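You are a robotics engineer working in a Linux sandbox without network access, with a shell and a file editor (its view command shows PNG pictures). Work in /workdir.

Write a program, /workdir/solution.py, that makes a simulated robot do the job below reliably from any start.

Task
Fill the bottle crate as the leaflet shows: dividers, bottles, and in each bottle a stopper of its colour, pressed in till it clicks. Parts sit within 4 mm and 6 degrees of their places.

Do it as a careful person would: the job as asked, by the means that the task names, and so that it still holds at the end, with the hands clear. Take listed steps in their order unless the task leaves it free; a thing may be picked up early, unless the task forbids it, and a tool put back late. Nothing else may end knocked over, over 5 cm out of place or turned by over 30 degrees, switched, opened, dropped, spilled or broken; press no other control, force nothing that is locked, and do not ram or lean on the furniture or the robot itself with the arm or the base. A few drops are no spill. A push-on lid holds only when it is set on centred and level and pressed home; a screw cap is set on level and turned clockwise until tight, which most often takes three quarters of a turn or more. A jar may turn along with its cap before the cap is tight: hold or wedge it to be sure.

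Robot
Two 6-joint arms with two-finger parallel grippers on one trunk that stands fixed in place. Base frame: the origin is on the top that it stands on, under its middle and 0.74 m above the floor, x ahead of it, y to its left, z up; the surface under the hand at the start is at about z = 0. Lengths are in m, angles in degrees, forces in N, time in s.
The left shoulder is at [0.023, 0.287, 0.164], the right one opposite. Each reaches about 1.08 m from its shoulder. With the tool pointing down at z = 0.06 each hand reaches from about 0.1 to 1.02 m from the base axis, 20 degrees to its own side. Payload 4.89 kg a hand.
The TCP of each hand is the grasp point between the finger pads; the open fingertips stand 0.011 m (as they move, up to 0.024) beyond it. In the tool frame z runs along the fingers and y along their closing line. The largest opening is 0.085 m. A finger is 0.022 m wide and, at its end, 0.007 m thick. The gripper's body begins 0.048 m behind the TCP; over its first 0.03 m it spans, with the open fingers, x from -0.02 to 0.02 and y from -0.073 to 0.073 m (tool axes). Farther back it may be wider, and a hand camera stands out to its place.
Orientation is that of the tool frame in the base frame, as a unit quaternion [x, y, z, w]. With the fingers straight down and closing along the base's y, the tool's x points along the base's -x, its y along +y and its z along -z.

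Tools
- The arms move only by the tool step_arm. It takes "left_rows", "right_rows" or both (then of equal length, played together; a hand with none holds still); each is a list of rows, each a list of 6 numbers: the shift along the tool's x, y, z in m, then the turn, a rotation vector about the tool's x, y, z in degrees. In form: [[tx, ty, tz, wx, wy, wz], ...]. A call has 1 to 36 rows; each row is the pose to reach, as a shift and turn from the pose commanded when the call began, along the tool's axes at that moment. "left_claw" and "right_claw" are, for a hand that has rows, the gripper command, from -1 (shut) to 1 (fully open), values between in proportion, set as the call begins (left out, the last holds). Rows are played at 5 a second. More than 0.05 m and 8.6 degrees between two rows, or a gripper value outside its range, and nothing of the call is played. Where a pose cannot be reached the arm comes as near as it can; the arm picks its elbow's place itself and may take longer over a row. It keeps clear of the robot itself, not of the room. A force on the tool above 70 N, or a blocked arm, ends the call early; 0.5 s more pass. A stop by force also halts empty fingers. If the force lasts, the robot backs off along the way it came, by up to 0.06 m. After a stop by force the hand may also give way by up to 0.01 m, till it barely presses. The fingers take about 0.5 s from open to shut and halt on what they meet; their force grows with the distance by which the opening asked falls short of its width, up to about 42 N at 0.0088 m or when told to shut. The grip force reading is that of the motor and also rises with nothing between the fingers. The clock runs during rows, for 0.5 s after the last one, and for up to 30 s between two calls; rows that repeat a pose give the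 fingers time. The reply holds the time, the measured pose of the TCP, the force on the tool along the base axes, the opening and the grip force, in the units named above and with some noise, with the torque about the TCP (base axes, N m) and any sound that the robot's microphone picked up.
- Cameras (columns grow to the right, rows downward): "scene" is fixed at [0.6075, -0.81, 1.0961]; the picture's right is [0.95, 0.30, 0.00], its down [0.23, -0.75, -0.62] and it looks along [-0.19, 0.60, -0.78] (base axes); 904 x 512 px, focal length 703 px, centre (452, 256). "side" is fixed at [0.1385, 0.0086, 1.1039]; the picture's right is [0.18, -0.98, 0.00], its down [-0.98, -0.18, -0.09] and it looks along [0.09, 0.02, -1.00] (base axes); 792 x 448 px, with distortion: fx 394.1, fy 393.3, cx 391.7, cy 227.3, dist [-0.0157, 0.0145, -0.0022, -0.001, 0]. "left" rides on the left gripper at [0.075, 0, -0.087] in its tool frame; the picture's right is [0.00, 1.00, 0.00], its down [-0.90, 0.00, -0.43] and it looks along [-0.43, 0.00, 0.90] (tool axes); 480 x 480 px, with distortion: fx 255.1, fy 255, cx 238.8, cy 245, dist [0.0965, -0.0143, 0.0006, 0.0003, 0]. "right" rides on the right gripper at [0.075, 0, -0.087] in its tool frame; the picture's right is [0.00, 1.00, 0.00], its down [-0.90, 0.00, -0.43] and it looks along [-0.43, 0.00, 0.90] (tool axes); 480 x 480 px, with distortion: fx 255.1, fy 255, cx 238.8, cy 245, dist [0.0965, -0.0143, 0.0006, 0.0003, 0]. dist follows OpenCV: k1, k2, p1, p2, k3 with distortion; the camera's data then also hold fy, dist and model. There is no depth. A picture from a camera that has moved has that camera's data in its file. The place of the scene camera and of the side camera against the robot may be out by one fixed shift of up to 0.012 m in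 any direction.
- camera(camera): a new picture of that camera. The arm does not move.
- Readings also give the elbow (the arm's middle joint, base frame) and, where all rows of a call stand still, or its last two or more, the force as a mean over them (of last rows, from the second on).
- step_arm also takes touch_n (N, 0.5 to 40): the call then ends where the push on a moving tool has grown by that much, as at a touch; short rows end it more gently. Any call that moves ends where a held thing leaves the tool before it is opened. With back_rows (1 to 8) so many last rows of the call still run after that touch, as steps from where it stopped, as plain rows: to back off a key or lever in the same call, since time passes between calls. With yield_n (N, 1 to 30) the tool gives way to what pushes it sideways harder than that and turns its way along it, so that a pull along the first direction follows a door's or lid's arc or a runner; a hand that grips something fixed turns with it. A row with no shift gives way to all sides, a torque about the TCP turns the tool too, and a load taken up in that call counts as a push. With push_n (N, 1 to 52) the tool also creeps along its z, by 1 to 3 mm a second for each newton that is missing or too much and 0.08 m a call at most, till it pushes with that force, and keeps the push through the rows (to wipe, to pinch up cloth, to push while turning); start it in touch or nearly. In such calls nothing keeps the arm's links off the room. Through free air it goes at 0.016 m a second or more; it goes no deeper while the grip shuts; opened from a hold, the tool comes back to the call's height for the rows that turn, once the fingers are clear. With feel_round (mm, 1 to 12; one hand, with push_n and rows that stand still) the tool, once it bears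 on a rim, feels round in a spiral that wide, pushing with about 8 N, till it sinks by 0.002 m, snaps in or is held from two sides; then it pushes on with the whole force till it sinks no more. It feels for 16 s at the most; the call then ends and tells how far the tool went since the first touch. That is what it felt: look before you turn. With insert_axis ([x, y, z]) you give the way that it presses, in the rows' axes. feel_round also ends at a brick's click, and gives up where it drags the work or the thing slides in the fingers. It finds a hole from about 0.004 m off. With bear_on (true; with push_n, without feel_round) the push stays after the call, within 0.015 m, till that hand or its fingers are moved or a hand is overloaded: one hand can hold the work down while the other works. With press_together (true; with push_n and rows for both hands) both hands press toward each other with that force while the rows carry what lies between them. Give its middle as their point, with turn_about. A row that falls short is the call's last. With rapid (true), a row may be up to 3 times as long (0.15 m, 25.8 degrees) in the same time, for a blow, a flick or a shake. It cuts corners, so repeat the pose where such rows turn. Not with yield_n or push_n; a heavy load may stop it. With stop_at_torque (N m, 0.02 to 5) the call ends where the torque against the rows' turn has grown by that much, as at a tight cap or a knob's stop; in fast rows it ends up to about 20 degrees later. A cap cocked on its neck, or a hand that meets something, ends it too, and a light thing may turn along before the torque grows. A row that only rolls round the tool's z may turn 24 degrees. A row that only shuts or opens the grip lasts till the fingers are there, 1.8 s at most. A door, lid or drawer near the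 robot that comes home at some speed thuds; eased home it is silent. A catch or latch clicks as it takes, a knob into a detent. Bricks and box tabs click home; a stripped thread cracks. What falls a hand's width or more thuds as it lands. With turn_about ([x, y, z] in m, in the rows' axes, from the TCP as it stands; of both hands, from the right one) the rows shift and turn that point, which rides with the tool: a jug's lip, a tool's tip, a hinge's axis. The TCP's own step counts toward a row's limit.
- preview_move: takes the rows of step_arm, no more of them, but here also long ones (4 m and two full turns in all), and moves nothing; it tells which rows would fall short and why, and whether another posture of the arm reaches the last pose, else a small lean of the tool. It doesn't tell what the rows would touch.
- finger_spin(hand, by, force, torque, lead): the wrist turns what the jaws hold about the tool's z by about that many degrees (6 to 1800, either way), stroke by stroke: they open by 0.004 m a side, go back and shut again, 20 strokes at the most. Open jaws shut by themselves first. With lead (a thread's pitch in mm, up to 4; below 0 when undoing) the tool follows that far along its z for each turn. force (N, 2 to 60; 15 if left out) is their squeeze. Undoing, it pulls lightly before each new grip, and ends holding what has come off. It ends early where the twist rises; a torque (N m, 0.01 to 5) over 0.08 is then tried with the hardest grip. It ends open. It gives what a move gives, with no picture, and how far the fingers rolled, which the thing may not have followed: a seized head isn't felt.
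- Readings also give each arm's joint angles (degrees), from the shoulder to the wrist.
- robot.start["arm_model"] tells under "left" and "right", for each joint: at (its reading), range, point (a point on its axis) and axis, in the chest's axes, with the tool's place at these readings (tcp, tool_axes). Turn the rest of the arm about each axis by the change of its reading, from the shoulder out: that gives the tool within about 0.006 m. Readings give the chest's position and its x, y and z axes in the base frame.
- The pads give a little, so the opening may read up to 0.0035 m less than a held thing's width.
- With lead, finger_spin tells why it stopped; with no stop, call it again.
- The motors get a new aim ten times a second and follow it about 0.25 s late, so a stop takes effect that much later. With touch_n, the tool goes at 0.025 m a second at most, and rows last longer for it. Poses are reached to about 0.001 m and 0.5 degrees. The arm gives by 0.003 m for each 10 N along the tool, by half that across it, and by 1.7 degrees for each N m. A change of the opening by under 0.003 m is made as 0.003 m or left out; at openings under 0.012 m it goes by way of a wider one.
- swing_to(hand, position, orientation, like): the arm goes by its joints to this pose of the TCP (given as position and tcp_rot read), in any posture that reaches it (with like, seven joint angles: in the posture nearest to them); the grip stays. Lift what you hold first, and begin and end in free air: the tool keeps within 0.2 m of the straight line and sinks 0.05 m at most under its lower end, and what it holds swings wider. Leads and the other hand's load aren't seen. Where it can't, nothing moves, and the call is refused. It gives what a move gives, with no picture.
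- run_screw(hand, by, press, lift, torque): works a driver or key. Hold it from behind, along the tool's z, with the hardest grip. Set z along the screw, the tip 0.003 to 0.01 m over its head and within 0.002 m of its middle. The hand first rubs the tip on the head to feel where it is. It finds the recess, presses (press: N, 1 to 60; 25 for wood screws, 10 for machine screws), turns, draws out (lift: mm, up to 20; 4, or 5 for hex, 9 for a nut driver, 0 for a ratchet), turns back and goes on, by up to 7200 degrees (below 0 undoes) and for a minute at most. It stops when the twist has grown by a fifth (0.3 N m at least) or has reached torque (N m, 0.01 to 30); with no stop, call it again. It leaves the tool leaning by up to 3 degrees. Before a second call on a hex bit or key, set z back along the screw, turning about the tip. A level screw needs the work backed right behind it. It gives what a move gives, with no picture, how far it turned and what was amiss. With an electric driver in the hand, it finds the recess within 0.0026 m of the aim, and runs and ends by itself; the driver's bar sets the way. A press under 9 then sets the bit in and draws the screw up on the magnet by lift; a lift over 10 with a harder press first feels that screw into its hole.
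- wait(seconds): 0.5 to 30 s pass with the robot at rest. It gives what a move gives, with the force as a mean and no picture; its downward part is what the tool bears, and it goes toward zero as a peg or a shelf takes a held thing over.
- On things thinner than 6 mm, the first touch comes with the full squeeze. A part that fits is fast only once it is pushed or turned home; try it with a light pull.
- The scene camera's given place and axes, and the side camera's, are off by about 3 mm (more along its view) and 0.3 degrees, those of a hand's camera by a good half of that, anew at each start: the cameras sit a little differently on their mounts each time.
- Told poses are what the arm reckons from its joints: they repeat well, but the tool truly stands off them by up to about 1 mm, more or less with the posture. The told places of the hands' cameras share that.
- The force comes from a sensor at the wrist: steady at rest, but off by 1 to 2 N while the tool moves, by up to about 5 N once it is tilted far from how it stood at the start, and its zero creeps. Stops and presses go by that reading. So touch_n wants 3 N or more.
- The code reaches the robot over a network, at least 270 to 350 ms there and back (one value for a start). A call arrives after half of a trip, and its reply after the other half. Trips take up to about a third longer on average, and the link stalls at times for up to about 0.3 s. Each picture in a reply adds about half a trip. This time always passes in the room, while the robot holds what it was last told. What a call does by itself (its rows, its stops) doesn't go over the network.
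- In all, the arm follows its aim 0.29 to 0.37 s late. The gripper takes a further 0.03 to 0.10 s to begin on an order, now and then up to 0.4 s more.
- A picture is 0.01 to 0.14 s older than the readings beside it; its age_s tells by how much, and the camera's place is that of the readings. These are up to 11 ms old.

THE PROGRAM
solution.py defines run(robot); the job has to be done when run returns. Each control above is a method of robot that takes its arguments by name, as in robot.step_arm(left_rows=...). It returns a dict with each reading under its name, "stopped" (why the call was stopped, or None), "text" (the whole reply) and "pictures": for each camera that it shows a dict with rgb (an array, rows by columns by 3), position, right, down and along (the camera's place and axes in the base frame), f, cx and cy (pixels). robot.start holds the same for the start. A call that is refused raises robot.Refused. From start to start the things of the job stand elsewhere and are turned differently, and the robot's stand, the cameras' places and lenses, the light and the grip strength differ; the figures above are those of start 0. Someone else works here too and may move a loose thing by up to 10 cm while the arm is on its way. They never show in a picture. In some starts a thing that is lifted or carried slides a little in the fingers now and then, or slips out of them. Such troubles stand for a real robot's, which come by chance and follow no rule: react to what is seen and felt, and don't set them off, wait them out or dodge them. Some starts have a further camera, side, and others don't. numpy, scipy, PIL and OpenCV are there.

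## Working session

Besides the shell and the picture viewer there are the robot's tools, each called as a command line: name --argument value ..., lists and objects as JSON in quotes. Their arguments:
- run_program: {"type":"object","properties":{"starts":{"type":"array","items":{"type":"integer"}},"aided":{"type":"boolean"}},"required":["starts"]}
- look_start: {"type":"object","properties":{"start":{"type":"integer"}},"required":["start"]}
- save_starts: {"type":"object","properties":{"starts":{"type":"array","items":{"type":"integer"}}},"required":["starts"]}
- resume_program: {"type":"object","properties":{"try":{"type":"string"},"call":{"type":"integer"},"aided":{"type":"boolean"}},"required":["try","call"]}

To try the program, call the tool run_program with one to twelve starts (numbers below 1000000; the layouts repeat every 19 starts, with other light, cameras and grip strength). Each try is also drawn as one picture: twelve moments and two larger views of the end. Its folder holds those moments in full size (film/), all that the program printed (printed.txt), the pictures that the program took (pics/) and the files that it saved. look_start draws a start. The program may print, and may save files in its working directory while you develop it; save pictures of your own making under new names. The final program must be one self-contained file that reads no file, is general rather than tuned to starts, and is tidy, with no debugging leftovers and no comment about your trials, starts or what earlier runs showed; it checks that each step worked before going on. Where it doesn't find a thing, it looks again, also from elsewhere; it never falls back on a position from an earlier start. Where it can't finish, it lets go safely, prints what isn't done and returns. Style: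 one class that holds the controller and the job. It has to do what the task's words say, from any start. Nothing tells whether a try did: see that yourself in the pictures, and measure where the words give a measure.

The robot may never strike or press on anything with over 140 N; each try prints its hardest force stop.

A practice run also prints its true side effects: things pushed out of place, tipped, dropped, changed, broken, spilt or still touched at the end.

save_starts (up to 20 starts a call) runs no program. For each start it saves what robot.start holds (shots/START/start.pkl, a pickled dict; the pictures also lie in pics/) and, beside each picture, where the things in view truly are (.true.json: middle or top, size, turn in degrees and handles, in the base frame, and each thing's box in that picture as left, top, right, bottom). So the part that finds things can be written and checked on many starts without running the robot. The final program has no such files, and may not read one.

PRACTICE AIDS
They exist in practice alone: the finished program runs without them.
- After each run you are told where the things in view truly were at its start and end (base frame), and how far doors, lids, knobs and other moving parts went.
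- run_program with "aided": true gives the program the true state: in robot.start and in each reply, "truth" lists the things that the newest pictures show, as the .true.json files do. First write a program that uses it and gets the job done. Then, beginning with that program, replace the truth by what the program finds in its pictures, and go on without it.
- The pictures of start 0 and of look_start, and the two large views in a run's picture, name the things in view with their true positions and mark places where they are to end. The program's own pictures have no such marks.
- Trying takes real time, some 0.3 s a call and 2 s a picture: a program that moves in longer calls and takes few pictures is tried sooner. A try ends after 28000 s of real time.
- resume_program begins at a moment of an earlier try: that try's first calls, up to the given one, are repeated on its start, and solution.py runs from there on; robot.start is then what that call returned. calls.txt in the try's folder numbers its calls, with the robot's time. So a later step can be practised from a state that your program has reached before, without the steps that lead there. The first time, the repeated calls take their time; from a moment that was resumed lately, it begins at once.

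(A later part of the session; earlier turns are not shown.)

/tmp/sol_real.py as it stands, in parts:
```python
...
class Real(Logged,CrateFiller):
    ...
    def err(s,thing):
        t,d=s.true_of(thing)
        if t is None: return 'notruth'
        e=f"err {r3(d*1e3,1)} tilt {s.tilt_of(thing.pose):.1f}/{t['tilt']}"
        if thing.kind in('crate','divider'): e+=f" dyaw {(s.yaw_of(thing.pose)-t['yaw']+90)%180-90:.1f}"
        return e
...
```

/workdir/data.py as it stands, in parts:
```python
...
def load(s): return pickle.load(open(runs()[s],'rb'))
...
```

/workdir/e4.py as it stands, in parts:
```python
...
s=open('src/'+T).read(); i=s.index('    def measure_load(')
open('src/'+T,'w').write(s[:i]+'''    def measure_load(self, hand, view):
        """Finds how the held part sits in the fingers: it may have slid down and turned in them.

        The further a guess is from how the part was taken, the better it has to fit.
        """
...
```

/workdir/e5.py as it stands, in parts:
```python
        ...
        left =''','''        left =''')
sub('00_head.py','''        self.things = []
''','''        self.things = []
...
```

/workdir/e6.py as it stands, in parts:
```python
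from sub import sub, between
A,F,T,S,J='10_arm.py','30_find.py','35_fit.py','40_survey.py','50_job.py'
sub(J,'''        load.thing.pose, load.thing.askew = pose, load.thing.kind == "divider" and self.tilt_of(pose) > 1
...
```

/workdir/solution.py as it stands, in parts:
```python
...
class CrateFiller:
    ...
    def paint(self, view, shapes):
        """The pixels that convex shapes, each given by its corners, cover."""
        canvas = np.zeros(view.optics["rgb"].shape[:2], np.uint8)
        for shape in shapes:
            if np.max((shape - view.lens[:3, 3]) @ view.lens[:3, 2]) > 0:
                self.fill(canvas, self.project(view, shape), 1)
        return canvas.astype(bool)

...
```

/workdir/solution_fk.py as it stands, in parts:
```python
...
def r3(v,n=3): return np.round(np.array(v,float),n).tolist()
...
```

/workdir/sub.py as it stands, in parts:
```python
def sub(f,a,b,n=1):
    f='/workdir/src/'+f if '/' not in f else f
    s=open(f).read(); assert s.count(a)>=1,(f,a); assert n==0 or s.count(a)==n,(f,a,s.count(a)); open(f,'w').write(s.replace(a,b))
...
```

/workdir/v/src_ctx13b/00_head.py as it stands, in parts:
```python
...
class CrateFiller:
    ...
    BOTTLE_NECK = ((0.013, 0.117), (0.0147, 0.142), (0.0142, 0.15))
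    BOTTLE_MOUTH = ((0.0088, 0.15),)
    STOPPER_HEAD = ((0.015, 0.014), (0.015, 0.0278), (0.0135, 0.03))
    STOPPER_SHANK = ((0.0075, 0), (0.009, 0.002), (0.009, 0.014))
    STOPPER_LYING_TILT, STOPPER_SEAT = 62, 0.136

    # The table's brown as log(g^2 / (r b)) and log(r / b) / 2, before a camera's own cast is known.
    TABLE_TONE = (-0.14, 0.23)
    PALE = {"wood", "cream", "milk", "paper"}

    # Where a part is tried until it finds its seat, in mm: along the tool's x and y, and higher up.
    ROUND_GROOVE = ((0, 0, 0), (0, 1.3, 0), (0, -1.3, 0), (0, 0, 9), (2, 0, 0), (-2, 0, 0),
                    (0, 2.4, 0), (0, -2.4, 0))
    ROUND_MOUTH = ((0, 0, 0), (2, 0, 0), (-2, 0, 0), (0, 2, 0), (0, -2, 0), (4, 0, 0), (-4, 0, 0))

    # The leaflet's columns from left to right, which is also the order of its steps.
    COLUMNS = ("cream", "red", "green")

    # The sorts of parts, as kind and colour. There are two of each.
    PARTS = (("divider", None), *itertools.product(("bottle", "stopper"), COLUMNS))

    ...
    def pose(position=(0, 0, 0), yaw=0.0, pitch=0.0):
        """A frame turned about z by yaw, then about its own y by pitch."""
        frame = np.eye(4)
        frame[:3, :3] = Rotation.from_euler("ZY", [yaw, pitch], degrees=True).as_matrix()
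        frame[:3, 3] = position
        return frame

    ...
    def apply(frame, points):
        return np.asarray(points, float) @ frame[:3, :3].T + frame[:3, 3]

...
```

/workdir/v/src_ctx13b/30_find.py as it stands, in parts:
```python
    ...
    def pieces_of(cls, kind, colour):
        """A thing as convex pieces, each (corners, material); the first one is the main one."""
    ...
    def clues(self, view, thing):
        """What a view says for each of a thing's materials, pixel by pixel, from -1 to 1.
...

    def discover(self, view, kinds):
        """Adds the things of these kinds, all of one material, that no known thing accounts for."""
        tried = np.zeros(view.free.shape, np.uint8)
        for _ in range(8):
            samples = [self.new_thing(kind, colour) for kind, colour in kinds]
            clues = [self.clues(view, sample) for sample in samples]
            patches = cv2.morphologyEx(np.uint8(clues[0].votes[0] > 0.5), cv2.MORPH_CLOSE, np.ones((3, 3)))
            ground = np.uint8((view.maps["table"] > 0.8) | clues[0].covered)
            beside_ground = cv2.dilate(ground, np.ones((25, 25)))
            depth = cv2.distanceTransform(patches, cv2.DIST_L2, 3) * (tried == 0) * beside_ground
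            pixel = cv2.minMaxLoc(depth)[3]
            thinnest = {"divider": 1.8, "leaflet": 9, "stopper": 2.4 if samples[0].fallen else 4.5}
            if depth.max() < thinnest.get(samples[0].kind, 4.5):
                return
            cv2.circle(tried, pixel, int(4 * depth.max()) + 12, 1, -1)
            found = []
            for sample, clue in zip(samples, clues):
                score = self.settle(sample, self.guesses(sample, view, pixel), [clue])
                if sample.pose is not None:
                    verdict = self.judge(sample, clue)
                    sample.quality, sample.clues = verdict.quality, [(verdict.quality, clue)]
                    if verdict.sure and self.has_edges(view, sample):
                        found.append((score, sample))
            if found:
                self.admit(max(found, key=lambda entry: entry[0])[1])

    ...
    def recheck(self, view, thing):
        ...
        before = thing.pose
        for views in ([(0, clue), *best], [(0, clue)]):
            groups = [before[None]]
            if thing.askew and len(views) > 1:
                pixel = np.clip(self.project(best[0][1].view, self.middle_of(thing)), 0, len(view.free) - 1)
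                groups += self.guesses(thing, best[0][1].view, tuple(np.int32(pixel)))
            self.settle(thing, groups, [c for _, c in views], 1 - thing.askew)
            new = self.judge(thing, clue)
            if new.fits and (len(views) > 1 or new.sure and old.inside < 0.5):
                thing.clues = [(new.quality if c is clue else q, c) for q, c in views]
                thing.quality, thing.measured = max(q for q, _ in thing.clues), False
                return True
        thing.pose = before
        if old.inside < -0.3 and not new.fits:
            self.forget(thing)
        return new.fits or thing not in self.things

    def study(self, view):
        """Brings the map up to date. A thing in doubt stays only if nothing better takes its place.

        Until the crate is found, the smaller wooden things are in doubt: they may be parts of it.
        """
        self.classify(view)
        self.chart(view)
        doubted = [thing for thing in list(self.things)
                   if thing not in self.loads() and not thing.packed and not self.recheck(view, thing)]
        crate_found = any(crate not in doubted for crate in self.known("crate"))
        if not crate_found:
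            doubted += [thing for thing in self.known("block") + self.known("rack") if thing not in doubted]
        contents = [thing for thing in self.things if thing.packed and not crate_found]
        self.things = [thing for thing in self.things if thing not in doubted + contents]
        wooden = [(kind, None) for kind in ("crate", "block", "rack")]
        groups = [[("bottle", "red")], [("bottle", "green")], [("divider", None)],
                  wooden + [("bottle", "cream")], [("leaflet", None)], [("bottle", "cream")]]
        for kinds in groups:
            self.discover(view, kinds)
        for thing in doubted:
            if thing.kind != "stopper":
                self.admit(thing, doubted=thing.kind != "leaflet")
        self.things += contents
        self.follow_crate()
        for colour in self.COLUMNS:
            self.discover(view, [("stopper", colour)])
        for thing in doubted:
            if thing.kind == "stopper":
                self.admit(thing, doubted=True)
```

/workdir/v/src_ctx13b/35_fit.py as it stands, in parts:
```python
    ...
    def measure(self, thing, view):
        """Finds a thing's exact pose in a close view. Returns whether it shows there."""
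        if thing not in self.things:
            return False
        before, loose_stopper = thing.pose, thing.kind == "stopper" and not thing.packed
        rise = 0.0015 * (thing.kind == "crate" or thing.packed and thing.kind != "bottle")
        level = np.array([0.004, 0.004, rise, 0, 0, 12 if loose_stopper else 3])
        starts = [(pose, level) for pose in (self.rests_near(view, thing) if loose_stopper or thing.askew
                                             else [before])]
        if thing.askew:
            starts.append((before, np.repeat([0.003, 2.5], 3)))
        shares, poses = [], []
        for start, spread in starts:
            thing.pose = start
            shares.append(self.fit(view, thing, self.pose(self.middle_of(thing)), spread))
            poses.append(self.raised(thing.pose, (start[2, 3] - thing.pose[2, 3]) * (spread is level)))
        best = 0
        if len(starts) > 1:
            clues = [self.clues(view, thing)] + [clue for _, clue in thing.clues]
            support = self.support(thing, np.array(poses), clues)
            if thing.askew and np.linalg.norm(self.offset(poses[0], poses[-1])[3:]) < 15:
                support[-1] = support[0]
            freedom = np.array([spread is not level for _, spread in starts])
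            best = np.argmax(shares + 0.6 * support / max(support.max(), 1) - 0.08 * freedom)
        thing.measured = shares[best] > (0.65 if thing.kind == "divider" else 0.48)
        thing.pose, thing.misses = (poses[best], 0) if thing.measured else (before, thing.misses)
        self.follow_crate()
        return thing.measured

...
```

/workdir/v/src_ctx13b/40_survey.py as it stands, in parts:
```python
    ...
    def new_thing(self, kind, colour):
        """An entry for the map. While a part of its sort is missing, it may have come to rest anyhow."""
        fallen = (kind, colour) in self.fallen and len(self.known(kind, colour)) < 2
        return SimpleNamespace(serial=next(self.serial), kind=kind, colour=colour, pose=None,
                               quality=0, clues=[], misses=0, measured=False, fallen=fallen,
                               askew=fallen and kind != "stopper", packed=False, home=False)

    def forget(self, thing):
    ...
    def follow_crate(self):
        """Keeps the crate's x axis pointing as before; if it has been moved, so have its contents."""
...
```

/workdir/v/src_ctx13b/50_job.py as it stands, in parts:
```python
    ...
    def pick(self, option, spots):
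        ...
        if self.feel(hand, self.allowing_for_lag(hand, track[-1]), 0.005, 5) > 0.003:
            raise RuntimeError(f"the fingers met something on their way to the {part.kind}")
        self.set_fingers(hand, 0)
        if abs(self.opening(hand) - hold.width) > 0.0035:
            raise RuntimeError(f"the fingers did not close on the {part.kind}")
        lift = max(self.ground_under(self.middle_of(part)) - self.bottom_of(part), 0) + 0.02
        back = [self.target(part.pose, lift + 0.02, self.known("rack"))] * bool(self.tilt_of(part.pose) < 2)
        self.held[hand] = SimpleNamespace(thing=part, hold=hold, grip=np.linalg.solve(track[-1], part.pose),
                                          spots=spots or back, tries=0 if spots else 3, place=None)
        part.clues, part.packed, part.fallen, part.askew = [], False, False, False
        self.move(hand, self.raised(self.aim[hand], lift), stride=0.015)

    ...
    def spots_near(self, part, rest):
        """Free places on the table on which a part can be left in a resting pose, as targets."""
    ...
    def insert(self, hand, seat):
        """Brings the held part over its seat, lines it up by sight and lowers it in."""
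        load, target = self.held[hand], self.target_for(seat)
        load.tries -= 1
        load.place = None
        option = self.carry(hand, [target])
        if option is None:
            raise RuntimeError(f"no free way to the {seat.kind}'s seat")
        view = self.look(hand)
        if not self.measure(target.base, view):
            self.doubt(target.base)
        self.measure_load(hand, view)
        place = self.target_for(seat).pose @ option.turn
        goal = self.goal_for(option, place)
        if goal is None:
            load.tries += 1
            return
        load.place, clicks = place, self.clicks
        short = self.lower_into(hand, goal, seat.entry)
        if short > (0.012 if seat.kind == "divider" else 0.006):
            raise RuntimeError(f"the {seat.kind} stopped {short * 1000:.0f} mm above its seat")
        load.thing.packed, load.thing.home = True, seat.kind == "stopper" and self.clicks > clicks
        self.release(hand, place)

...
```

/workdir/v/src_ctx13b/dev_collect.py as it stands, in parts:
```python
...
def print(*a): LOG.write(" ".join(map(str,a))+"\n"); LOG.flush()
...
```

```bash
cd /workdir && export OMP_NUM_THREADS=1 && python3 - <<'E'
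from sub import *
sub('30_find.py','''    def discover(self, view, kinds):''','''    def orient(self, thing, before, clues):
        """Settles which long edge of a fallen divider has the slot: the same as in the pose before,
        unless the clues speak against that more plainly than earlier ones did for it."""
        if thing.kind != "divider" or not thing.askew:
            return
        pieces, lead = [corners for corners, _ in self.pieces_of(thing.kind, thing.colour)], 0
        poses = sorted((thing.pose, thing.pose @ self.pose((0, 0, self.DIVIDER[2]), 0, 180)),
                       key=lambda pose: -pose[:3, 2] @ before[:3, 2])
        for clue in clues:
            same, turned = (self.paint(clue.view, self.apply(pose, pieces)) for pose in poses)
            solid, slot = (clue.votes[0][part & clue.view.free] for part in (same & ~turned, turned & ~same))
            if len(solid) and len(slot):
                lead += (solid.mean() - slot.mean()) * min(len(solid), len(slot))
        thing.pose = poses[int(lead < -thing.slot_trust)]
        thing.slot_trust = min(max(thing.slot_trust, abs(lead)), self.PLAIN_SLOT)

    def discover(self, view, kinds):''')
sub('30_find.py','''            if new.fits and (len(views) > 1 or new.sure and old.inside < 0.5):
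''','''            if new.fits and (len(views) > 1 or new.sure and old.inside < 0.5):
                self.orient(thing, before, [c for _, c in views])
''')
sub('35_fit.py','''        best = 0
        if len(starts) > 1:
''','''        best, clues = 0, []
        if len(starts) > 1:
''')
sub('35_fit.py','''        self.follow_crate()
        return thing.measured
''','''        if thing.measured:
            self.orient(thing, before, clues[:1])
        self.follow_crate()
        return thing.measured
''')
sub('40_survey.py','''                               askew=fallen and kind != "stopper", packed=False, home=False)
''','''                               askew=fallen and kind != "stopper", packed=False, home=False,
                               slot_trust=0 if fallen else self.PLAIN_SLOT)
''')
sub('00_head.py','''    PALE = {"wood", "cream", "milk", "paper"}
''','''    PALE = {"wood", "cream", "milk", "paper"}

    # So many pixels show plainly on which side a divider has its slot.
    PLAIN_SLOT = 40
''')
sub('50_job.py','''                                          spots=spots or back, tries=0 if spots else 3, place=None)
''','''                                          spots=spots or back, tries=0 if spots else 3, jams=0, place=None)
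''')
sub('50_job.py','''        """Brings the held part over its seat, lines it up by sight and lowers it in."""
''','''        """Brings the held part over its seat, lines it up by sight and lowers it in.

        A divider that keeps stopping half way is upside down: it is to be laid flat and taken anew.
        """
''')
sub('50_job.py','''        if short > (0.012 if seat.kind == "divider" else 0.006):
''','''        load.jams += seat.kind == "divider" and 0.02 < short < 0.036
        if load.jams > 1 and short > 0.012:
            toppling = self.pose((0, 0, 0.002), 90, 35) @ self.pose(yaw=-90)
            load.tries, load.spots = 0, self.spots_near(load.thing, toppling)
        if short > (0.012 if seat.kind == "divider" else 0.006):
''')
E
cat > src/dev_flip_tail.py <<'E'
class Flip(Real):
    """the first divider is dropped, and believed the wrong way round once it stands on end"""
    due=None; armed=False; wrong=0
    def seats(s): return super().seats()[:2]
    def complete(s,seat):
        if not hasattr(s,'rng'): s.rng=np.random.default_rng(int(s.robot.start['pictures']['left']['rgb'].sum())); s.armed=True
        return super().complete(seat)
    def orient(s,thing,before,clues):
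        if thing.kind=='divider' and thing.askew:
            super().orient(thing,before,clues); print('  orient trust %.0f'%thing.slot_trust,s.err(thing))
            if s.wrong==1: thing.pose=max((thing.pose,thing.pose@s.pose((0,0,.064),0,180)),key=lambda p:p[:3,2]@before[:3,2])
    def release(s,hand,pose):
        x=s.held[hand].thing; super().release(hand,pose)
        if s.wrong==0 and x.askew and abs(x.pose[2,0])>.9: s.wrong=1; x.pose=x.pose@s.pose((0,0,.064),0,180); print('FLIP')
    def insert(s,*a):
        if s.wrong==1: s.wrong=2
        return super().insert(*a)
    def play(s,hand,poses,opening=None,**k):
        if s.held[hand] and s.armed and not k:
            if s.due is None: s.due=int(s.rng.integers(6,12))
            if s.due<len(poses):
                n,s.due,s.armed=s.due,None,False; L=s.held[hand]
                if n: super().play(hand,poses[:n])
                print('DROP',L.thing.kind,r3((s.aim[hand]@L.grip)[:3,3]))
                super().play(hand,poses[n:n+1],L.hold.width+.008); return super().play(hand,[s.aim[hand]]*3,0)
            s.due-=len(poses)
        return super().play(hand,poses,opening,**k)
CLS=Flip
E
./mk; awk 'length>110' solution.py; python3 t_r4.py 0 | cut -c1-120; ./mk real flip
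```

```text
0 112 None [ 0.415 -0.025  0.094] up [-0.    0.99 -0.16] slot n1 -0.25 opp n2 0.38
0 116 None [ 0.402 -0.027  0.064] up [-0.1   0.99  0.09] slot n0 0.00 opp n2 -0.25
0 123 True [ 0.405 -0.028  0.06 ] up [-0.01  1.    0.01] slot n156 0.26 opp n154 0.93
0 127 True [ 0.406 -0.028  0.06 ] up [-0.01  1.   -0.  ] slot n261 0.11 opp n255 0.98
0 133 True [ 0.406 -0.026  0.059] up [ 0.01  1.   -0.01] slot n70 0.89 opp n86 0.96
0 137 True [ 0.405 -0.026  0.058] up [0. 1. 0.] slot n4 0.92 opp n6 1.00
```

```bash
cd /workdir; ls; cat mk; wc -l src/*.py; cat src/dev_flip_tail.py
```

```text
__pycache__
anaprobe.py
base.py
cam.py
core.py
core_old.py
data.py
e1.py
e2.py
e3.py
e4.py
e5.py
e6.py
fake.py
fk
flatall
gen.py
lay.py
layouts
log.txt
loud.py
mk
mont.py
pics
replay.py
runs
scene.py
seg
short
shots
solution.py
solution_fk.py
src
start0
story
sub.py
sumup
t_abs.py
t_askew.py
t_cls.py
t_col.py
t_dbg.py
t_div.py
t_feat.py
t_feat2.py
t_find.py
t_fit.py
t_flat.py
t_flat2.py
t_flat3.py
t_flat4.py
t_gap.py
t_ghost.py
t_gone.py
t_in.py
t_in2.py
t_leaf.py
t_load.py
t_load2.py
t_mask.py
t_meas.py
t_meas2.py
t_one.py
t_pad.py
t_pad2.py
t_path.py
t_plot.py
t_pocket.py
t_prof.py
t_r1.py
t_r2.py
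t_r3.py
t_r4.py
t_reach.py
t_rect.py
t_rel.py
t_s3.py
t_sh.py
t_share.py
t_side.py
t_slide.py
t_st.py
t_surveys.py
t_tip.py
t_tr.py
t_view.py
t_wall.py
t_wall2.py
v
#!/bin/bash
# usage: ./mk [devtail [extra]]
cd /workdir
cat src/[0-8]*.py > core.py
if [ -n "$2" ]; then cat core.py src/dev_common.py src/dev_$1_only.py src/dev_$2_tail.py > solution.py
elif [ -n "$1" ]; then cat core.py src/dev_common.py src/dev_$1_only.py > solution.py; else cat core.py src/90_run.py > solution.py; fi
python3 -m py_compile solution.py
   167 src/00_head.py
   470 src/10_arm.py
    98 src/20_view.py
    37 src/25_colour.py
   339 src/30_find.py
   204 src/35_fit.py
   162 src/40_survey.py
   580 src/50_job.py
     4 src/90_run.py
    28 src/dev_armprobe.py
    57 src/dev_collect.py
    53 src/dev_common.py
    42 src/dev_div_only.py
    18 src/dev_drag_tail.py
    18 src/dev_drop_tail.py
    17 src/dev_dropdiv_tail.py
    10 src/dev_ext_only.py
    28 src/dev_flip_tail.py
    15 src/dev_housing_only.py
    11 src/dev_lean_tail.py
    17 src/dev_onwood_tail.py
    23 src/dev_probe.py
    31 src/dev_pull_tail.py
    34 src/dev_real_only.py
    30 src/dev_selfprobe.py
    27 src/dev_shoulderprobe.py
    11 src/dev_stuck_tail.py
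    12 src/dev_tilt_tail.py
    87 src/dev_truth.py
    39 src/dev_truth_only.py
  2669 total
class Flip(Real):
    """the first divider is dropped, and believed the wrong way round once it stands on end"""
    due=None; armed=False; wrong=0
    def seats(s): return super().seats()[:2]
    def complete(s,seat):
        if not hasattr(s,'rng'): s.rng=np.random.default_rng(int(s.robot.start['pictures']['left']['rgb'].sum())); s.armed=True
        return super().complete(seat)
    def orient(s,thing,before,clues):
        if thing.kind=='divider' and thing.askew:
            super().orient(thing,before,clues); print('  orient trust %.0f'%thing.slot_trust,s.err(thing))
            if s.wrong==1: thing.pose=max((thing.pose,thing.pose@s.pose((0,0,.064),0,180)),key=lambda p:p[:3,2]@before[:3,2])
    def release(s,hand,pose):
        x=s.held[hand].thing; super().release(hand,pose)
        if s.wrong==0 and x.askew and abs(x.pose[2,0])>.9: s.wrong=1; x.pose=x.pose@s.pose((0,0,.064),0,180); print('FLIP')
    def insert(s,*a):
        if s.wrong==1: s.wrong=2
        return super().insert(*a)
    def play(s,hand,poses,opening=None,**k):
        if s.held[hand] and s.armed and not k:
            if s.due is None: s.due=int(s.rng.integers(6,12))
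            if s.due<len(poses):
                n,s.due,s.armed=s.due,None,False; L=s.held[hand]
                if n: super().play(hand,poses[:n])
                print('DROP',L.thing.kind,r3((s.aim[hand]@L.grip)[:3,3]))
                super().play(hand,poses[n:n+1],L.hold.width+.008); return super().play(hand,[s.aim[hand]]*3,0)
            s.due-=len(poses)
        return super().play(hand,poses,opening,**k)
CLS=Flip
```

```bash
cd /workdir; cat src/50_job.py
```

```text
    # ------------------------------------------------------------------ handling parts

    @classmethod
    @functools.cache
    def holds_of(cls, kind):
        """The ways to hold a part, each with the tool's pose in the part's frame.

        hover: the distance from which the hand looks first. direct: whether it suits the part's seat.
        """
        def holds(width, site, past, hover, leans, direct, cost=0):
            return [SimpleNamespace(
                width=width, opening=width + 0.016, hover=hover, cost=cost,
                lean=lean, direct=direct and abs(lean) <= 45,
                tool=cls.backed_off(site @ cls.tool_pose((0, 0, 0), 0, lean), cls.fingertip(width) - past))
                for lean in leans]

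        if kind == "divider":
            faces, corner = cls.pose((-0.025, 0, 0.048)), cls.pose((-0.034, 0, 0.056))
            edges = [cls.pose((x, 0, 0.032), 0, -90) @ cls.pose(yaw=yaw)
                     for x in (-0.045, -0.028) for yaw in (-90, 90)]
            return (holds(0.006, faces, 0.006, 0.07, (0,), True)
                    + holds(0.006, faces, 0.006, 0.07, (-15,), True, cost=0.5)
                    + holds(0.006, faces, 0.006, 0.07, (7, 20, 30, -30), True, cost=1)
                    + holds(0.006, corner, 0.006, 0.07, (-45,), True, cost=1)
                    + [hold for site in edges
                       for hold in holds(0.064, site, 0.004, 0.07, (-75, -45, 0, 45, 75), False)])
        if kind == "bottle":
            neck, body = cls.pose((0, 0, 0.145)), cls.pose((0, 0, 0.06))
            return (holds(0.03, neck, 0.02, 0.065, range(-45, 46, 15), True)
                    + holds(0.05, body, 0.012, 0.07, (-75, -60, 60, 75), False))
        return holds(0.03, cls.pose((0, 0, 0.022)), 0.006, 0.055, range(-165, 181, 15), True)

    @classmethod
    @functools.cache
    def turns_of(cls, kind, step=15):
        """The turns about its own axis that leave a part as it is."""
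        return np.array([cls.pose(yaw=yaw) for yaw in range(0, 360, 180 if kind == "divider" else step)])

    def workable(self, poses):
        """Which tool poses do not point up and are among those that close along the most level line."""
        slant = np.abs(poses[:, 2, 1])
        return (self.tilt_of(poses) > 100) & (slant < slant.min() + 0.12)

    @staticmethod
    def target(pose, hover, around=(), cost=0, **more):
        """A pose for a part. hover: the height from which it is lowered. around: what it may touch."""
        return SimpleNamespace(pose=pose, hover=hover, around=around, cost=cost, **more)

    @staticmethod
    def aside_for(load):
        """How far beside its target a part hovers, along the tool's level axes, so that it hides nothing."""
        if load.thing.kind == "stopper" and load.hold.direct:
            return np.array([0.0015 * max(load.hold.lean, 0), 0, 0])
        return np.array([0.012, -0.015, 0]) * (load.thing.kind == "divider")

    def placings(self, hand, load, targets):
        """The ways to bring a load down on one of the targets, as options."""
        options, turns = [], self.turns_of(load.thing.kind)
        for target in targets:
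            poses = target.pose @ turns @ np.linalg.inv(load.grip)
            usable = self.workable(poses)
            if not usable.any():
                continue
            heights = np.linspace(target.hover, 0, 4)
            tracks = np.array([[self.raised(pose, height) for height in heights] for pose in poses[usable]])
            for track in tracks:
                aside = self.apply(self.pose(yaw=self.yaw_of(track[0])), self.aside_for(load))
                track[:2, :3, 3] += aside, aside / 2
            scene = dict(opening=load.hold.opening, ignore=[load.thing, *target.around])
            costs = self.rate(hand, tracks, load=load, **scene)
            leaving = self.rate(hand, self.backed_off(tracks[:, -1:], load.hold.hover), **scene)
            costs[np.isinf(leaving)] = np.inf
            options += [self.option(hand, track, cost, ignore=target.around, target=target, turn=turn)
                        for track, cost, turn in zip(tracks, costs + target.cost, turns[usable])]
        return options

    def grasps(self, part, targets, direct=False):
        """The ways to take a part that also let it be brought to one of the targets, as options."""
        options, ignore = [], [part, *self.things_under(part)]
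        for hand, hold in itertools.product(self.HANDS, self.holds_of(part.kind)):
            poses = part.pose @ self.turns_of(part.kind) @ hold.tool
            poses = poses[self.workable(poses)]
            if direct and not hold.direct or not len(poses):
                continue
            tracks = np.array([self.grasp_track(part, hold, pose) for pose in poses])
            costs = self.rate(hand, tracks, opening=hold.opening, ignore=ignore) + hold.cost
            costs += 0.25 * self.hold_uses[hand, id(hold)]
            rise = tracks[:, -1, 2, 3] - poses[:, 2, 3]
            costs += np.where(rise < 0.007, 150 * rise, np.inf)
            if np.isinf(costs).all():
                continue
            load = SimpleNamespace(thing=part, hold=hold, grip=np.linalg.inv(hold.tool))
            for placing in sorted(self.placings(hand, load, targets), key=lambda o: o.cost)[:1]:
                options += [self.option(hand, track, cost, hold.opening, ignore, placing.track[0],
                                        part=part, hold=hold)
                            for track, cost in zip(tracks, costs + placing.cost) if np.isfinite(cost)]
        return options

    def could_take(self, part, pose, targets, direct=False):
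        """Whether there would be a grasp for a part if it were at another pose."""
        now, part.pose = part.pose, pose
        options = self.grasps(part, targets, direct)
        part.pose = now
        return bool(options)

    def things_under(self, part):
        """The wooden things whose tops are no higher than the part's lowest point."""
        return [thing for thing in self.things if thing.kind in ("rack", "block", "crate")
                and getattr(self, thing.kind.upper())[2] < self.bottom_of(part) + 0.005]

    def grasp_track(self, part, hold, grasp):
        """Hover, half way, lifted and grasp. The grasp is raised until the fingers clear the ground."""
        spheres = self.gripper_spheres(hold.width)
        lowest = np.min(self.apply(grasp, spheres[:, :3])[:, 2] - spheres[:, 3])
        grasp = self.raised(grasp, max(self.bottom_of(part) + 0.0015 - lowest, 0))
        return np.array([self.backed_off(grasp, hold.hover), self.backed_off(grasp, hold.hover / 2),
                         self.raised(grasp, 0.025), grasp])

    def allowing_for_lag(self, hand, goal):
        """The pose to command so that the tool, which stands a little off its aim, gets to a goal."""
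        return self.pose((self.aim[hand] - self.measured(hand))[:3, 3] * (1, 1, 0)) @ goal

    def pick(self, option, spots):
        """Looks at the part that the hand has come to, takes it and lifts it. Does nothing if the
        part rests otherwise than the grasp was planned for.

        spots: where it is to be set down, if it is not to go to its seat.
        """
        hand, part, hold = option.hand, option.part, option.hold
        if not self.measure(part, self.look(hand)):
            self.doubt(part)
        if part.kind == "divider" and self.tilt_of(part.pose) < 25:
            part.pose = self.righted(part.pose)
        poses = part.pose @ self.turns_of(part.kind, 1) @ hold.tool
        nearest = np.argmin(np.abs(poses - option.track[-1]).sum(axis=(1, 2)))
        track = self.grasp_track(part, hold, poses[nearest])
        joints = self.joints_for(hand, track)
        gaps = self.clearance(hand, joints, hold.opening, ignore=option.ignore, other=None)
        shift = self.offset(option.track[-1], track[-1])
        if np.linalg.norm(shift[:3]) > 0.012 or np.linalg.norm(shift[3:]) > 15 or gaps.min() < 0.002:
            return
        self.move(hand, self.backed_off(track[-1], hold.hover * 0.7))
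        if self.feel(hand, self.allowing_for_lag(hand, track[-1]), 0.005, 5) > 0.003:
            raise RuntimeError(f"the fingers met something on their way to the {part.kind}")
        self.set_fingers(hand, 0)
        if abs(self.opening(hand) - hold.width) > 0.0035:
            raise RuntimeError(f"the fingers did not close on the {part.kind}")
        lift = max(self.ground_under(self.middle_of(part)) - self.bottom_of(part), 0) + 0.02
        back = [self.target(part.pose, lift + 0.02, self.known("rack"))] * bool(self.tilt_of(part.pose) < 2)
        self.held[hand] = SimpleNamespace(thing=part, hold=hold, grip=np.linalg.solve(track[-1], part.pose),
                                          spots=spots or back, tries=0 if spots else 3, jams=0, place=None)
        part.clues, part.packed, part.fallen, part.askew = [], False, False, False
        self.move(hand, self.raised(self.aim[hand], lift), stride=0.015)

    def righted(self, pose):
        """A leaning divider's pose once level fingers have shut on it. Tilted ones may jam it in its slot."""
        top = self.pose((0, 0, 0.8 * self.DIVIDER[2]))
        lean = np.degrees(np.arctan2(pose[2, 1], pose[2, 2]))
        return self.displaced(pose @ top, (0, 0, 0, -lean, 0, 0)) @ np.linalg.inv(top)

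    def doubt(self, thing):
        """A thing did not show in a close view: the second time, it is taken off the map."""
        thing.misses += 1
        if thing.misses > 1 and not thing.packed:
            self.forget(thing)
        raise RuntimeError(f"the {thing.kind} does not show where it should be")

    def release(self, hand, pose):
        """Lets go of a part that has come to rest at a pose, draws back and looks that it stays."""
        load, self.held[hand] = self.held[hand], None
        load.thing.pose = pose
        load.thing.fallen = load.thing.askew = bool(load.thing.kind == "divider" and self.tilt_of(pose) > 30)
        self.set_fingers(hand, load.hold.opening)
        self.move(hand, self.backed_off(self.aim[hand], load.hold.hover))
        if not self.measure(load.thing, self.look(hand)) and not load.thing.packed:
            self.lose(hand, load.thing, "did not stay as it was set down")

    def stands_for(self, part):
        """The places where a part can be set down, as lists of targets, the most useful ones first."""
        if part.kind == "divider":
            return [self.spots_near(part, self.pose()), self.spots_at_crate()]
        return [self.spots_near(part, rest) for rest in self.resting_poses(part.kind)[:3]]

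    def spots_at_crate(self):
        """A divider cannot be righted in one grip. On end against the crate's wall, it can be taken anew."""
        crate, on_end = self.crate(), self.resting_poses("divider")[-1]
        inside = [self.pose((self.CELL_PITCH / 2, side * 0.042, self.CRATE_FLOOR), side * 90, 9)
                  for side in (-1, 1)]
        outside = [self.pose((side * (self.CRATE[0] / 2 + 0.016), y, 0), 90 + side * 90, 9)
                   for side in (-1, 1) for y in (-0.03, 0.03)]
        return [self.target(crate.pose @ foot @ self.pose(yaw=yaw) @ on_end, 0.09, [crate], cost)
                for feet, cost in ((inside, 0), (outside, 1)) for foot in feet for yaw in (-90, 90)]

    def openness(self, part):
        """How good a place each cell of the table is for a part: free, well seen and within reach."""
        room = self.room_at(self.cells, [part])
        from_feet = np.minimum(*(np.linalg.norm(self.cells - foot, axis=-1) for foot in self.foot.values()))
        low, high = self.table_edges
        inner = np.all((self.cells[..., :2] > low + 0.1) & (self.cells[..., :2] < high - 0.15), axis=-1)
        worth = (np.minimum(room, 0.14) + np.minimum(from_feet, 0.3) - self.unseen / 5
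                 - 0.2 * np.linalg.norm((self.cells - part.pose[:3, 3])[..., :2], axis=-1))
        return np.where(inner & (room > 0.05), worth, -np.inf)

    def spots_near(self, part, rest):
        """Free places on the table on which a part can be left in a resting pose, as targets."""
        worth, targets = self.openness(part), []
        round_about = part.kind != "divider" and abs(rest[2, 2]) > 0.99
        for rank in range(5):
            cell = self.cells[np.unravel_index(np.argmax(worth), worth.shape)]
            worth[np.linalg.norm(self.cells - cell, axis=-1) < 0.11] = -np.inf
            targets += [self.target(self.pose((*cell[:2], 0), yaw) @ rest, 0.04, cost=0.2 * rank)
                        for yaw in range(0, 360, 360 if round_about else 45)]
        return targets

    def carry(self, hand, targets):
        """Takes the held part over the best of the targets. Returns that option, or None.

        The more often a step has called for this, the less readily the same hold is chosen again.
        """
        load = self.held[hand]
        self.hold_uses[hand, id(load.hold)] += 1
        return self.go_to_best(self.placings(hand, load, targets))

    def goal_for(self, option, place):
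        """The tool's pose that brings the held part, as it now sits in the fingers, to a place.

        None if that is far from what the option was planned for, or if the arm has no room for it.
        """
        load = self.held[option.hand]
        goal = place @ np.linalg.inv(load.grip)
        track = [self.raised(goal, height) for height in np.linspace(option.target.hover, 0, 4)]
        gaps = self.clearance(option.hand, self.joints_for(option.hand, track), load.hold.opening, load,
                              option.ignore, other=None)
        shift = self.offset(option.track[-1], goal)
        return goal if np.linalg.norm(shift[:3]) < 0.012 and gaps.min() > 0 else None

    def put_down(self, hand):
        """Sets the held part down where it is meant to go, or else in any way that it can. The fingers
        first open just enough for it to settle between them."""
        load = self.held[hand]
        for spots, _ in itertools.product((load.spots, *self.stands_for(load.thing)), range(2)):
            option = self.carry(hand, spots)
            if option is None:
                continue
            self.measure_load(hand, self.look(hand))
            place = option.target.pose @ option.turn
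            goal = self.goal_for(option, place)
            if goal is not None:
                self.move(hand, self.raised(goal, option.target.hover - 0.015))
                self.feel(hand, self.raised(goal, -0.006), 0.002, 4)
                self.set_fingers(hand, load.hold.width + 0.0065)
                return self.release(hand, place)
        self.feel(hand, self.raised(self.aim[hand], -0.005 - self.bottom_of(load.thing)), 0.005, 4)
        self.held[hand] = None
        self.set_fingers(hand, load.hold.opening)
        self.move(hand, self.backed_off(self.aim[hand], load.hold.hover))
        self.lose(hand, load.thing, "had to be let go where it was")

    def ways_out(self, part, ignore, target):
< truncated lines 261-291 >
...r"), top, 0, 3)]
        if part.kind == "stopper":
            low = self.bottom_of(part) + 0.008
            contacts += [(True, 0.048, low, aside, 50 * abs(aside)) for aside in (-0.008, 0, 0.008)]
        options = []
        for (move, cost), hand, (pinch, opening, height, aside, handicap) in itertools.product(
                self.ways_out(part, ignore, target), self.HANDS, contacts):
            poses = [self.tool_pose((*middle[:2], height), yaw, lean)
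                     @ self.pose((aside, 0, -self.fingertip(opening)))
                     for yaw in range(0, 360, 15) for lean in range(-30, 31, 15)]
            tracks = np.array([[self.raised(pose, 0.05), *self.between(pose, move @ pose, (0, 0.5, 1))]
                               for pose in poses])
            costs = self.rate(hand, tracks, opening=opening, ignore=ignore) + cost + handicap
            options += [self.option(hand, track, cost, opening, ignore, move=move, pinch=pinch)
                        for track, cost in zip(tracks, costs)]
        return options

    def drag(self, part, option):
        """Draws a part that lies too close to something away from it. Does nothing if a first close
        look at the part changes what is known of it."""
        hand, touch = option.hand, option.track[1]
        if not part.measured and self.measure(part, self.look(hand)):
            return
        if option.pinch:
            self.feel(hand, touch, 0.003, 4)
            self.set_fingers(hand, 0)
            self.feel(hand, self.raised(option.move @ self.aim[hand], 0.003), 0.004, 8)
            self.set_fingers(hand, option.opening)
        elif self.feel(hand, self.raised(touch, -0.012), 0.002, 3):
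            way = self.between(self.aim[hand], option.move @ self.aim[hand], np.linspace(0, 1, 36))
            self.play(hand, way, push_n=6 if part.kind == "divider" else 4)
        part.pose, part.clues, part.measured = option.move @ part.pose, [], False
        self.move(hand, self.raised(self.aim[hand], 0.07), opening=0.05)
        if not self.measure(part, self.look(hand)):
            self.forget(part)

    # ------------------------------------------------------------------ the job

    def seats(self):
        """The leaflet's steps. The crate's x runs from left to right, as the robot sees it.

        entry: how deep the part goes into its seat.
        """
        pitch, floor = self.CELL_PITCH, self.CRATE_FLOOR
        seats = [SimpleNamespace(kind="divider", colour=None, pose=self.pose((x, 0, floor), 90), entry=0.062)
                 for x in (-pitch / 2, pitch / 2)]
        for kind, height, entry in (("bottle", floor, 0.064), ("stopper", floor + self.STOPPER_SEAT, 0.014)):
            seats += [SimpleNamespace(kind=kind, colour=colour, entry=entry,
                                      pose=self.pose((column * pitch, y, height)))
                      for column, colour in enumerate(self.COLUMNS, -1) for y in (pitch / 2, -pitch / 2)]
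        return seats

    def crate(self):
        return max(self.need("crate"), key=lambda thing: thing.quality)

    def occupant(self, seat, kind=None):
        """The part that sits in a seat, or the one of another kind in the same cell."""
        place = self.crate().pose @ seat.pose
        for thing in self.known(kind or seat.kind, seat.colour):
            if thing.packed and np.linalg.norm(self.offset(place, thing.pose)[:2]) < 0.02:
                return thing
        return None

    def target_for(self, seat):
        """Where a seat is now; base is the thing that takes the part."""
        crate = self.crate()
        if seat.kind == "stopper":
            bottle = self.occupant(seat, "bottle")
            if bottle is None:
                raise RuntimeError("the stopper's bottle is not in its cell")
            mouth = self.raised(bottle.pose, self.STOPPER_SEAT)
            return self.target(mouth, seat.entry + 0.05, [bottle], base=bottle)
        dividers = [thing for thing in self.known("divider") if thing.packed]
        return self.target(crate.pose @ seat.pose, seat.entry + 0.03, [crate, *dividers], base=crate)

    def fetch(self, seat):
        """Picks up a part for a seat, or else something that has to be set down anew first."""
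        parts = self.need(seat.kind, seat.colour, lambda thing: not thing.packed)
        target = self.target_for(seat)
        for options, spots in self.plans(parts, target):
            option = self.go_to_best(options)
            if option:
                return self.pick(option, spots)
        for part in parts:
            if part.kind == "stopper" or self.bottom_of(part) + 0.03 > self.middle_of(part)[2]:
                option = self.go_to_best(self.pulls(part, target))
                if option:
                    return self.drag(part, option)
        for part in parts:
            self.forget(part)
        raise RuntimeError(f"no {seat.kind} can be reached")

    def plans(self, parts, target):
        """Grasps to try, each with the spots where the thing is then set down, if it is."""
        direct = [self.grasps(part, [target], direct=True) for part in parts]
        for options in sorted(filter(None, direct), key=lambda options: min(o.cost for o in options)):
            yield options, []
        for thing, spots, handy in self.detours(parts):
            if self.grasps(thing, spots):
                spots = [spot for spot in spots
                         if not handy or self.could_take(thing, spot.pose, [target], direct=True)]
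                yield self.grasps(thing, spots), spots

    def detours(self, parts):
        """Things to set down elsewhere, each with the spots for it and whether these have to be handy
        for the seat: a part that has to be turned upright, or a bottle that stands in the way."""
        upset = [part for part in parts if self.tilt_of(part.pose) > 30]
        yield from ((part, spots, True) for part in upset for spots in self.stands_for(part))
        centres = np.array([*self.foot.values(), *(part.pose[:3, 3] for part in parts)])
        distances = {t.serial: np.linalg.norm(centres - t.pose[:3, 3], axis=1).min() for t in self.things}
        for bottle in sorted(self.known("bottle"), key=lambda t: distances[t.serial]):
            if not bottle.packed and bottle not in parts and distances[bottle.serial] < 0.15:
                yield bottle, self.spots_near(bottle, self.pose()), False
        upright = [part for part in parts if part not in upset]
        yield from ((part, spots, True) for part in upright for spots in self.stands_for(part))
        yield from ((part, spots, False) for part in upset for spots in self.stands_for(part))

    def way_in(self, load, goal, entry):
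        """The tool's poses from just above a seat into its mouth.

        A divider goes in corner first and bears on that groove's end, so that the other corner fits.
        """
        if load.thing.kind != "divider":
            return [self.raised(goal, entry + height) for height in (0.006, -0.008)]
        side = np.sign(np.linalg.inv(load.grip)[0, 3])
        corner = load.grip @ self.pose((side * self.DIVIDER[0] / 2, 0, 0.005))
        return [self.raised(goal, entry + height) @ corner @ self.pose((side * push, 0, 0), 0, side * tilt)
                @ np.linalg.inv(corner)
                for height, push, tilt in ((0.006, -0.002, 6), (-0.005, -0.002, 6), (-0.005, 0.001, 6),
                                           (-0.005, 0.001, 0), (-0.011, 0.0007, 0))]

    def lower_into(self, hand, goal, entry):
        """Lowers the held part by touch; where it lands on the rim, it tries beside that spot.

        Returns how far above its seat the part has stopped.
        """
        load = self.held[hand]
        self.move(hand, self.raised(self.way_in(load, goal, entry)[0], 0.002), stride=0.015)
        goal = self.allowing_for_lag(hand, goal)
        level = self.pose(yaw=self.yaw_of(goal))[:3, :3]
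        snug = load.thing.kind == "divider"
        for shift in np.array(self.ROUND_GROOVE if snug else self.ROUND_MOUTH) / 1000:
            start, *way = self.way_in(load, self.pose(level @ shift) @ goal, entry)
            way[-1] = self.raised(way[-1], -shift[2])
            if shift.any():
                self.move(hand, start)
            if self.feel(hand, way, 0.001, 4) < 0.002:
                break
        else:
            return entry
        end = self.raised(way[-1], goal[2, 3] - way[-1][2, 3])
        for height, stride, touch in ((0.005, 0.003, 20 if snug else 5), (-0.005, 0.001, 5)):
            short = height + self.feel(hand, self.raised(end, height), stride, touch)
            if short > height + 0.001:
                break
        return short

    def insert(self, hand, seat):
        """Brings the held part over its seat, lines it up by sight and lowers it in.

        A divider that keeps stopping half way is upside down: it is to be laid flat and taken anew.
        """
        load, target = self.held[hand], self.target_for(seat)
        load.tries -= 1
        load.place = None
        option = self.carry(hand, [target])
        if option is None:
            raise RuntimeError(f"no free way to the {seat.kind}'s seat")
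        view = self.look(hand)
        if not self.measure(target.base, view):
            self.doubt(target.base)
        self.measure_load(hand, view)
        place = self.target_for(seat).pose @ option.turn
        goal = self.goal_for(option, place)
        if goal is None:
            load.tries += 1
            return
        load.place, clicks = place, self.clicks
        short = self.lower_into(hand, goal, seat.entry)
        load.jams += seat.kind == "divider" and 0.02 < short < 0.036
        if load.jams > 1 and short > 0.012:
            toppling = self.pose((0, 0, 0.002), 90, 35) @ self.pose(yaw=-90)
            load.tries, load.spots = 0, self.spots_near(load.thing, toppling)
        if short > (0.012 if seat.kind == "divider" else 0.006):
            raise RuntimeError(f"the {seat.kind} stopped {short * 1000:.0f} mm above its seat")
        load.thing.packed, load.thing.home = True, seat.kind == "stopper" and self.clicks > clicks
        self.release(hand, place)

    def press_home(self, part):
        """Presses a packed part with the shut fingertips: a divider lightly, to be sure that it is
        flush, and a stopper harder and harder until it clicks."""
        def is_home():
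            return self.clicks > clicks if stopper else self.measured(hand)[2, 3] < above[2] + 0.003

        stopper, ignore = part.kind == "stopper", [part, self.crate()]
        above = (*part.pose[:2, 3], self.shapes_of([part])[0][:, 2].max() + self.fingertip(0))
        tracks = np.array([[self.raised(self.tool_pose(above, yaw), height) for height in (0.05, 0.025, 0)]
                           for yaw in range(0, 360, 15)])
        options = [self.option(hand, track, cost, 0, ignore) for hand in self.HANDS
                   for track, cost in zip(tracks, self.rate(hand, tracks, opening=0.02, ignore=ignore))]
        option = self.go_to_best(options)
        if option is None:
            raise RuntimeError(f"no free way to press the {part.kind}")
        hand, clicks = option.hand, self.clicks
        if self.feel(hand, self.raised(option.track[-1], -0.008), 0.003, 4) < 0.002:
            self.lose(hand, part, "is not in its seat")
        for force in (12, 22, 32, 42, 52) if stopper else (12,):
            if not is_home():
                self.play(hand, [self.aim[hand]] * 8, push_n=force)
        part.home = is_home()
        self.move(hand, option.track[0])
        if stopper and not part.home:
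            raise RuntimeError("the stopper did not click")
        if not part.home:
            self.lose(hand, part, "sticks out of its seat")

    def recover(self):
        """After trouble: empty fingers open, a hand that is down among things rises, and what has
        fallen is looked for."""
        if self.last_pose is not None:
            hand, start = self.last_pose
            self.failed_poses.append(self.last_pose)
            self.last_pose = None
            if not self.held[hand] and self.opening(hand) < 0.07:
                self.set_fingers(hand, self.opening(hand) + 0.014)
            if np.linalg.norm(self.offset(self.aim[hand], start)[:3]) < 0.12:
                self.move(hand, self.raised(self.aim[hand], max(start[2, 3] - self.aim[hand][2, 3], 0)))
        if self.lost:
            (hand, part, seat_pose), self.lost = self.lost, None
            self.robot.wait(seconds=2)
            if seat_pose is not None:
                part.pose, part.packed = seat_pose, True
                self.things.append(part)
                if not self.measure(part, self.look(hand)):
                    self.forget(part)
            self.explore(self.all_found)

    def advance(self, seat):
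        """Takes the next action toward filling a seat. Returns whether it is filled."""
        if not self.surveyed:
            self.survey()
        hand = next((hand for hand in self.HANDS if self.held[hand]), None)
        part = None if hand else self.occupant(seat)
        if hand and self.held[hand].tries:
            self.insert(hand, seat)
        elif hand:
            self.put_down(hand)
        elif part is None:
            self.fetch(seat)
        elif seat.kind != "bottle" and not part.home:
            self.press_home(part)
        else:
            return True
        return False

    def complete(self, seat):
        """Works on one step until it is done. Returns whether it is."""
        self.failed_poses, self.hold_uses = [], collections.Counter()
        troubled, troubles = False, 0
        for _ in range(40):
            try:
                if troubled:
                    self.recover()
                troubled = False
                if self.advance(seat):
                    return True
            except Exception as trouble:
                troubled, troubles = True, troubles + 1
                print(f"Trying again: {trouble}.")
                if troubles > 12:
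                    break
        return False

    def withdraw(self):
        """Sets down what is still held and takes both hands up, clear of everything."""
        for hand in self.HANDS:
            try:
                self.recover()
                if self.held[hand]:
                    self.put_down(hand)
                poses = self.skeleton(hand, self.rest_postures(hand)[:6])[0]
                self.go_to_best([self.option(hand, pose[None], rank) for rank, pose in enumerate(poses)])
            except Exception as trouble:
                print(f"The {hand} hand could not be withdrawn: {trouble}.")

    def run(self):
        left = list(itertools.dropwhile(self.complete, self.seats()))
        self.withdraw()
        names = [" ".join(filter(None, (seat.colour, seat.kind))) for seat in left]
        print("Not done: " + ", ".join(names) + "." if left else "The crate is filled.")
```

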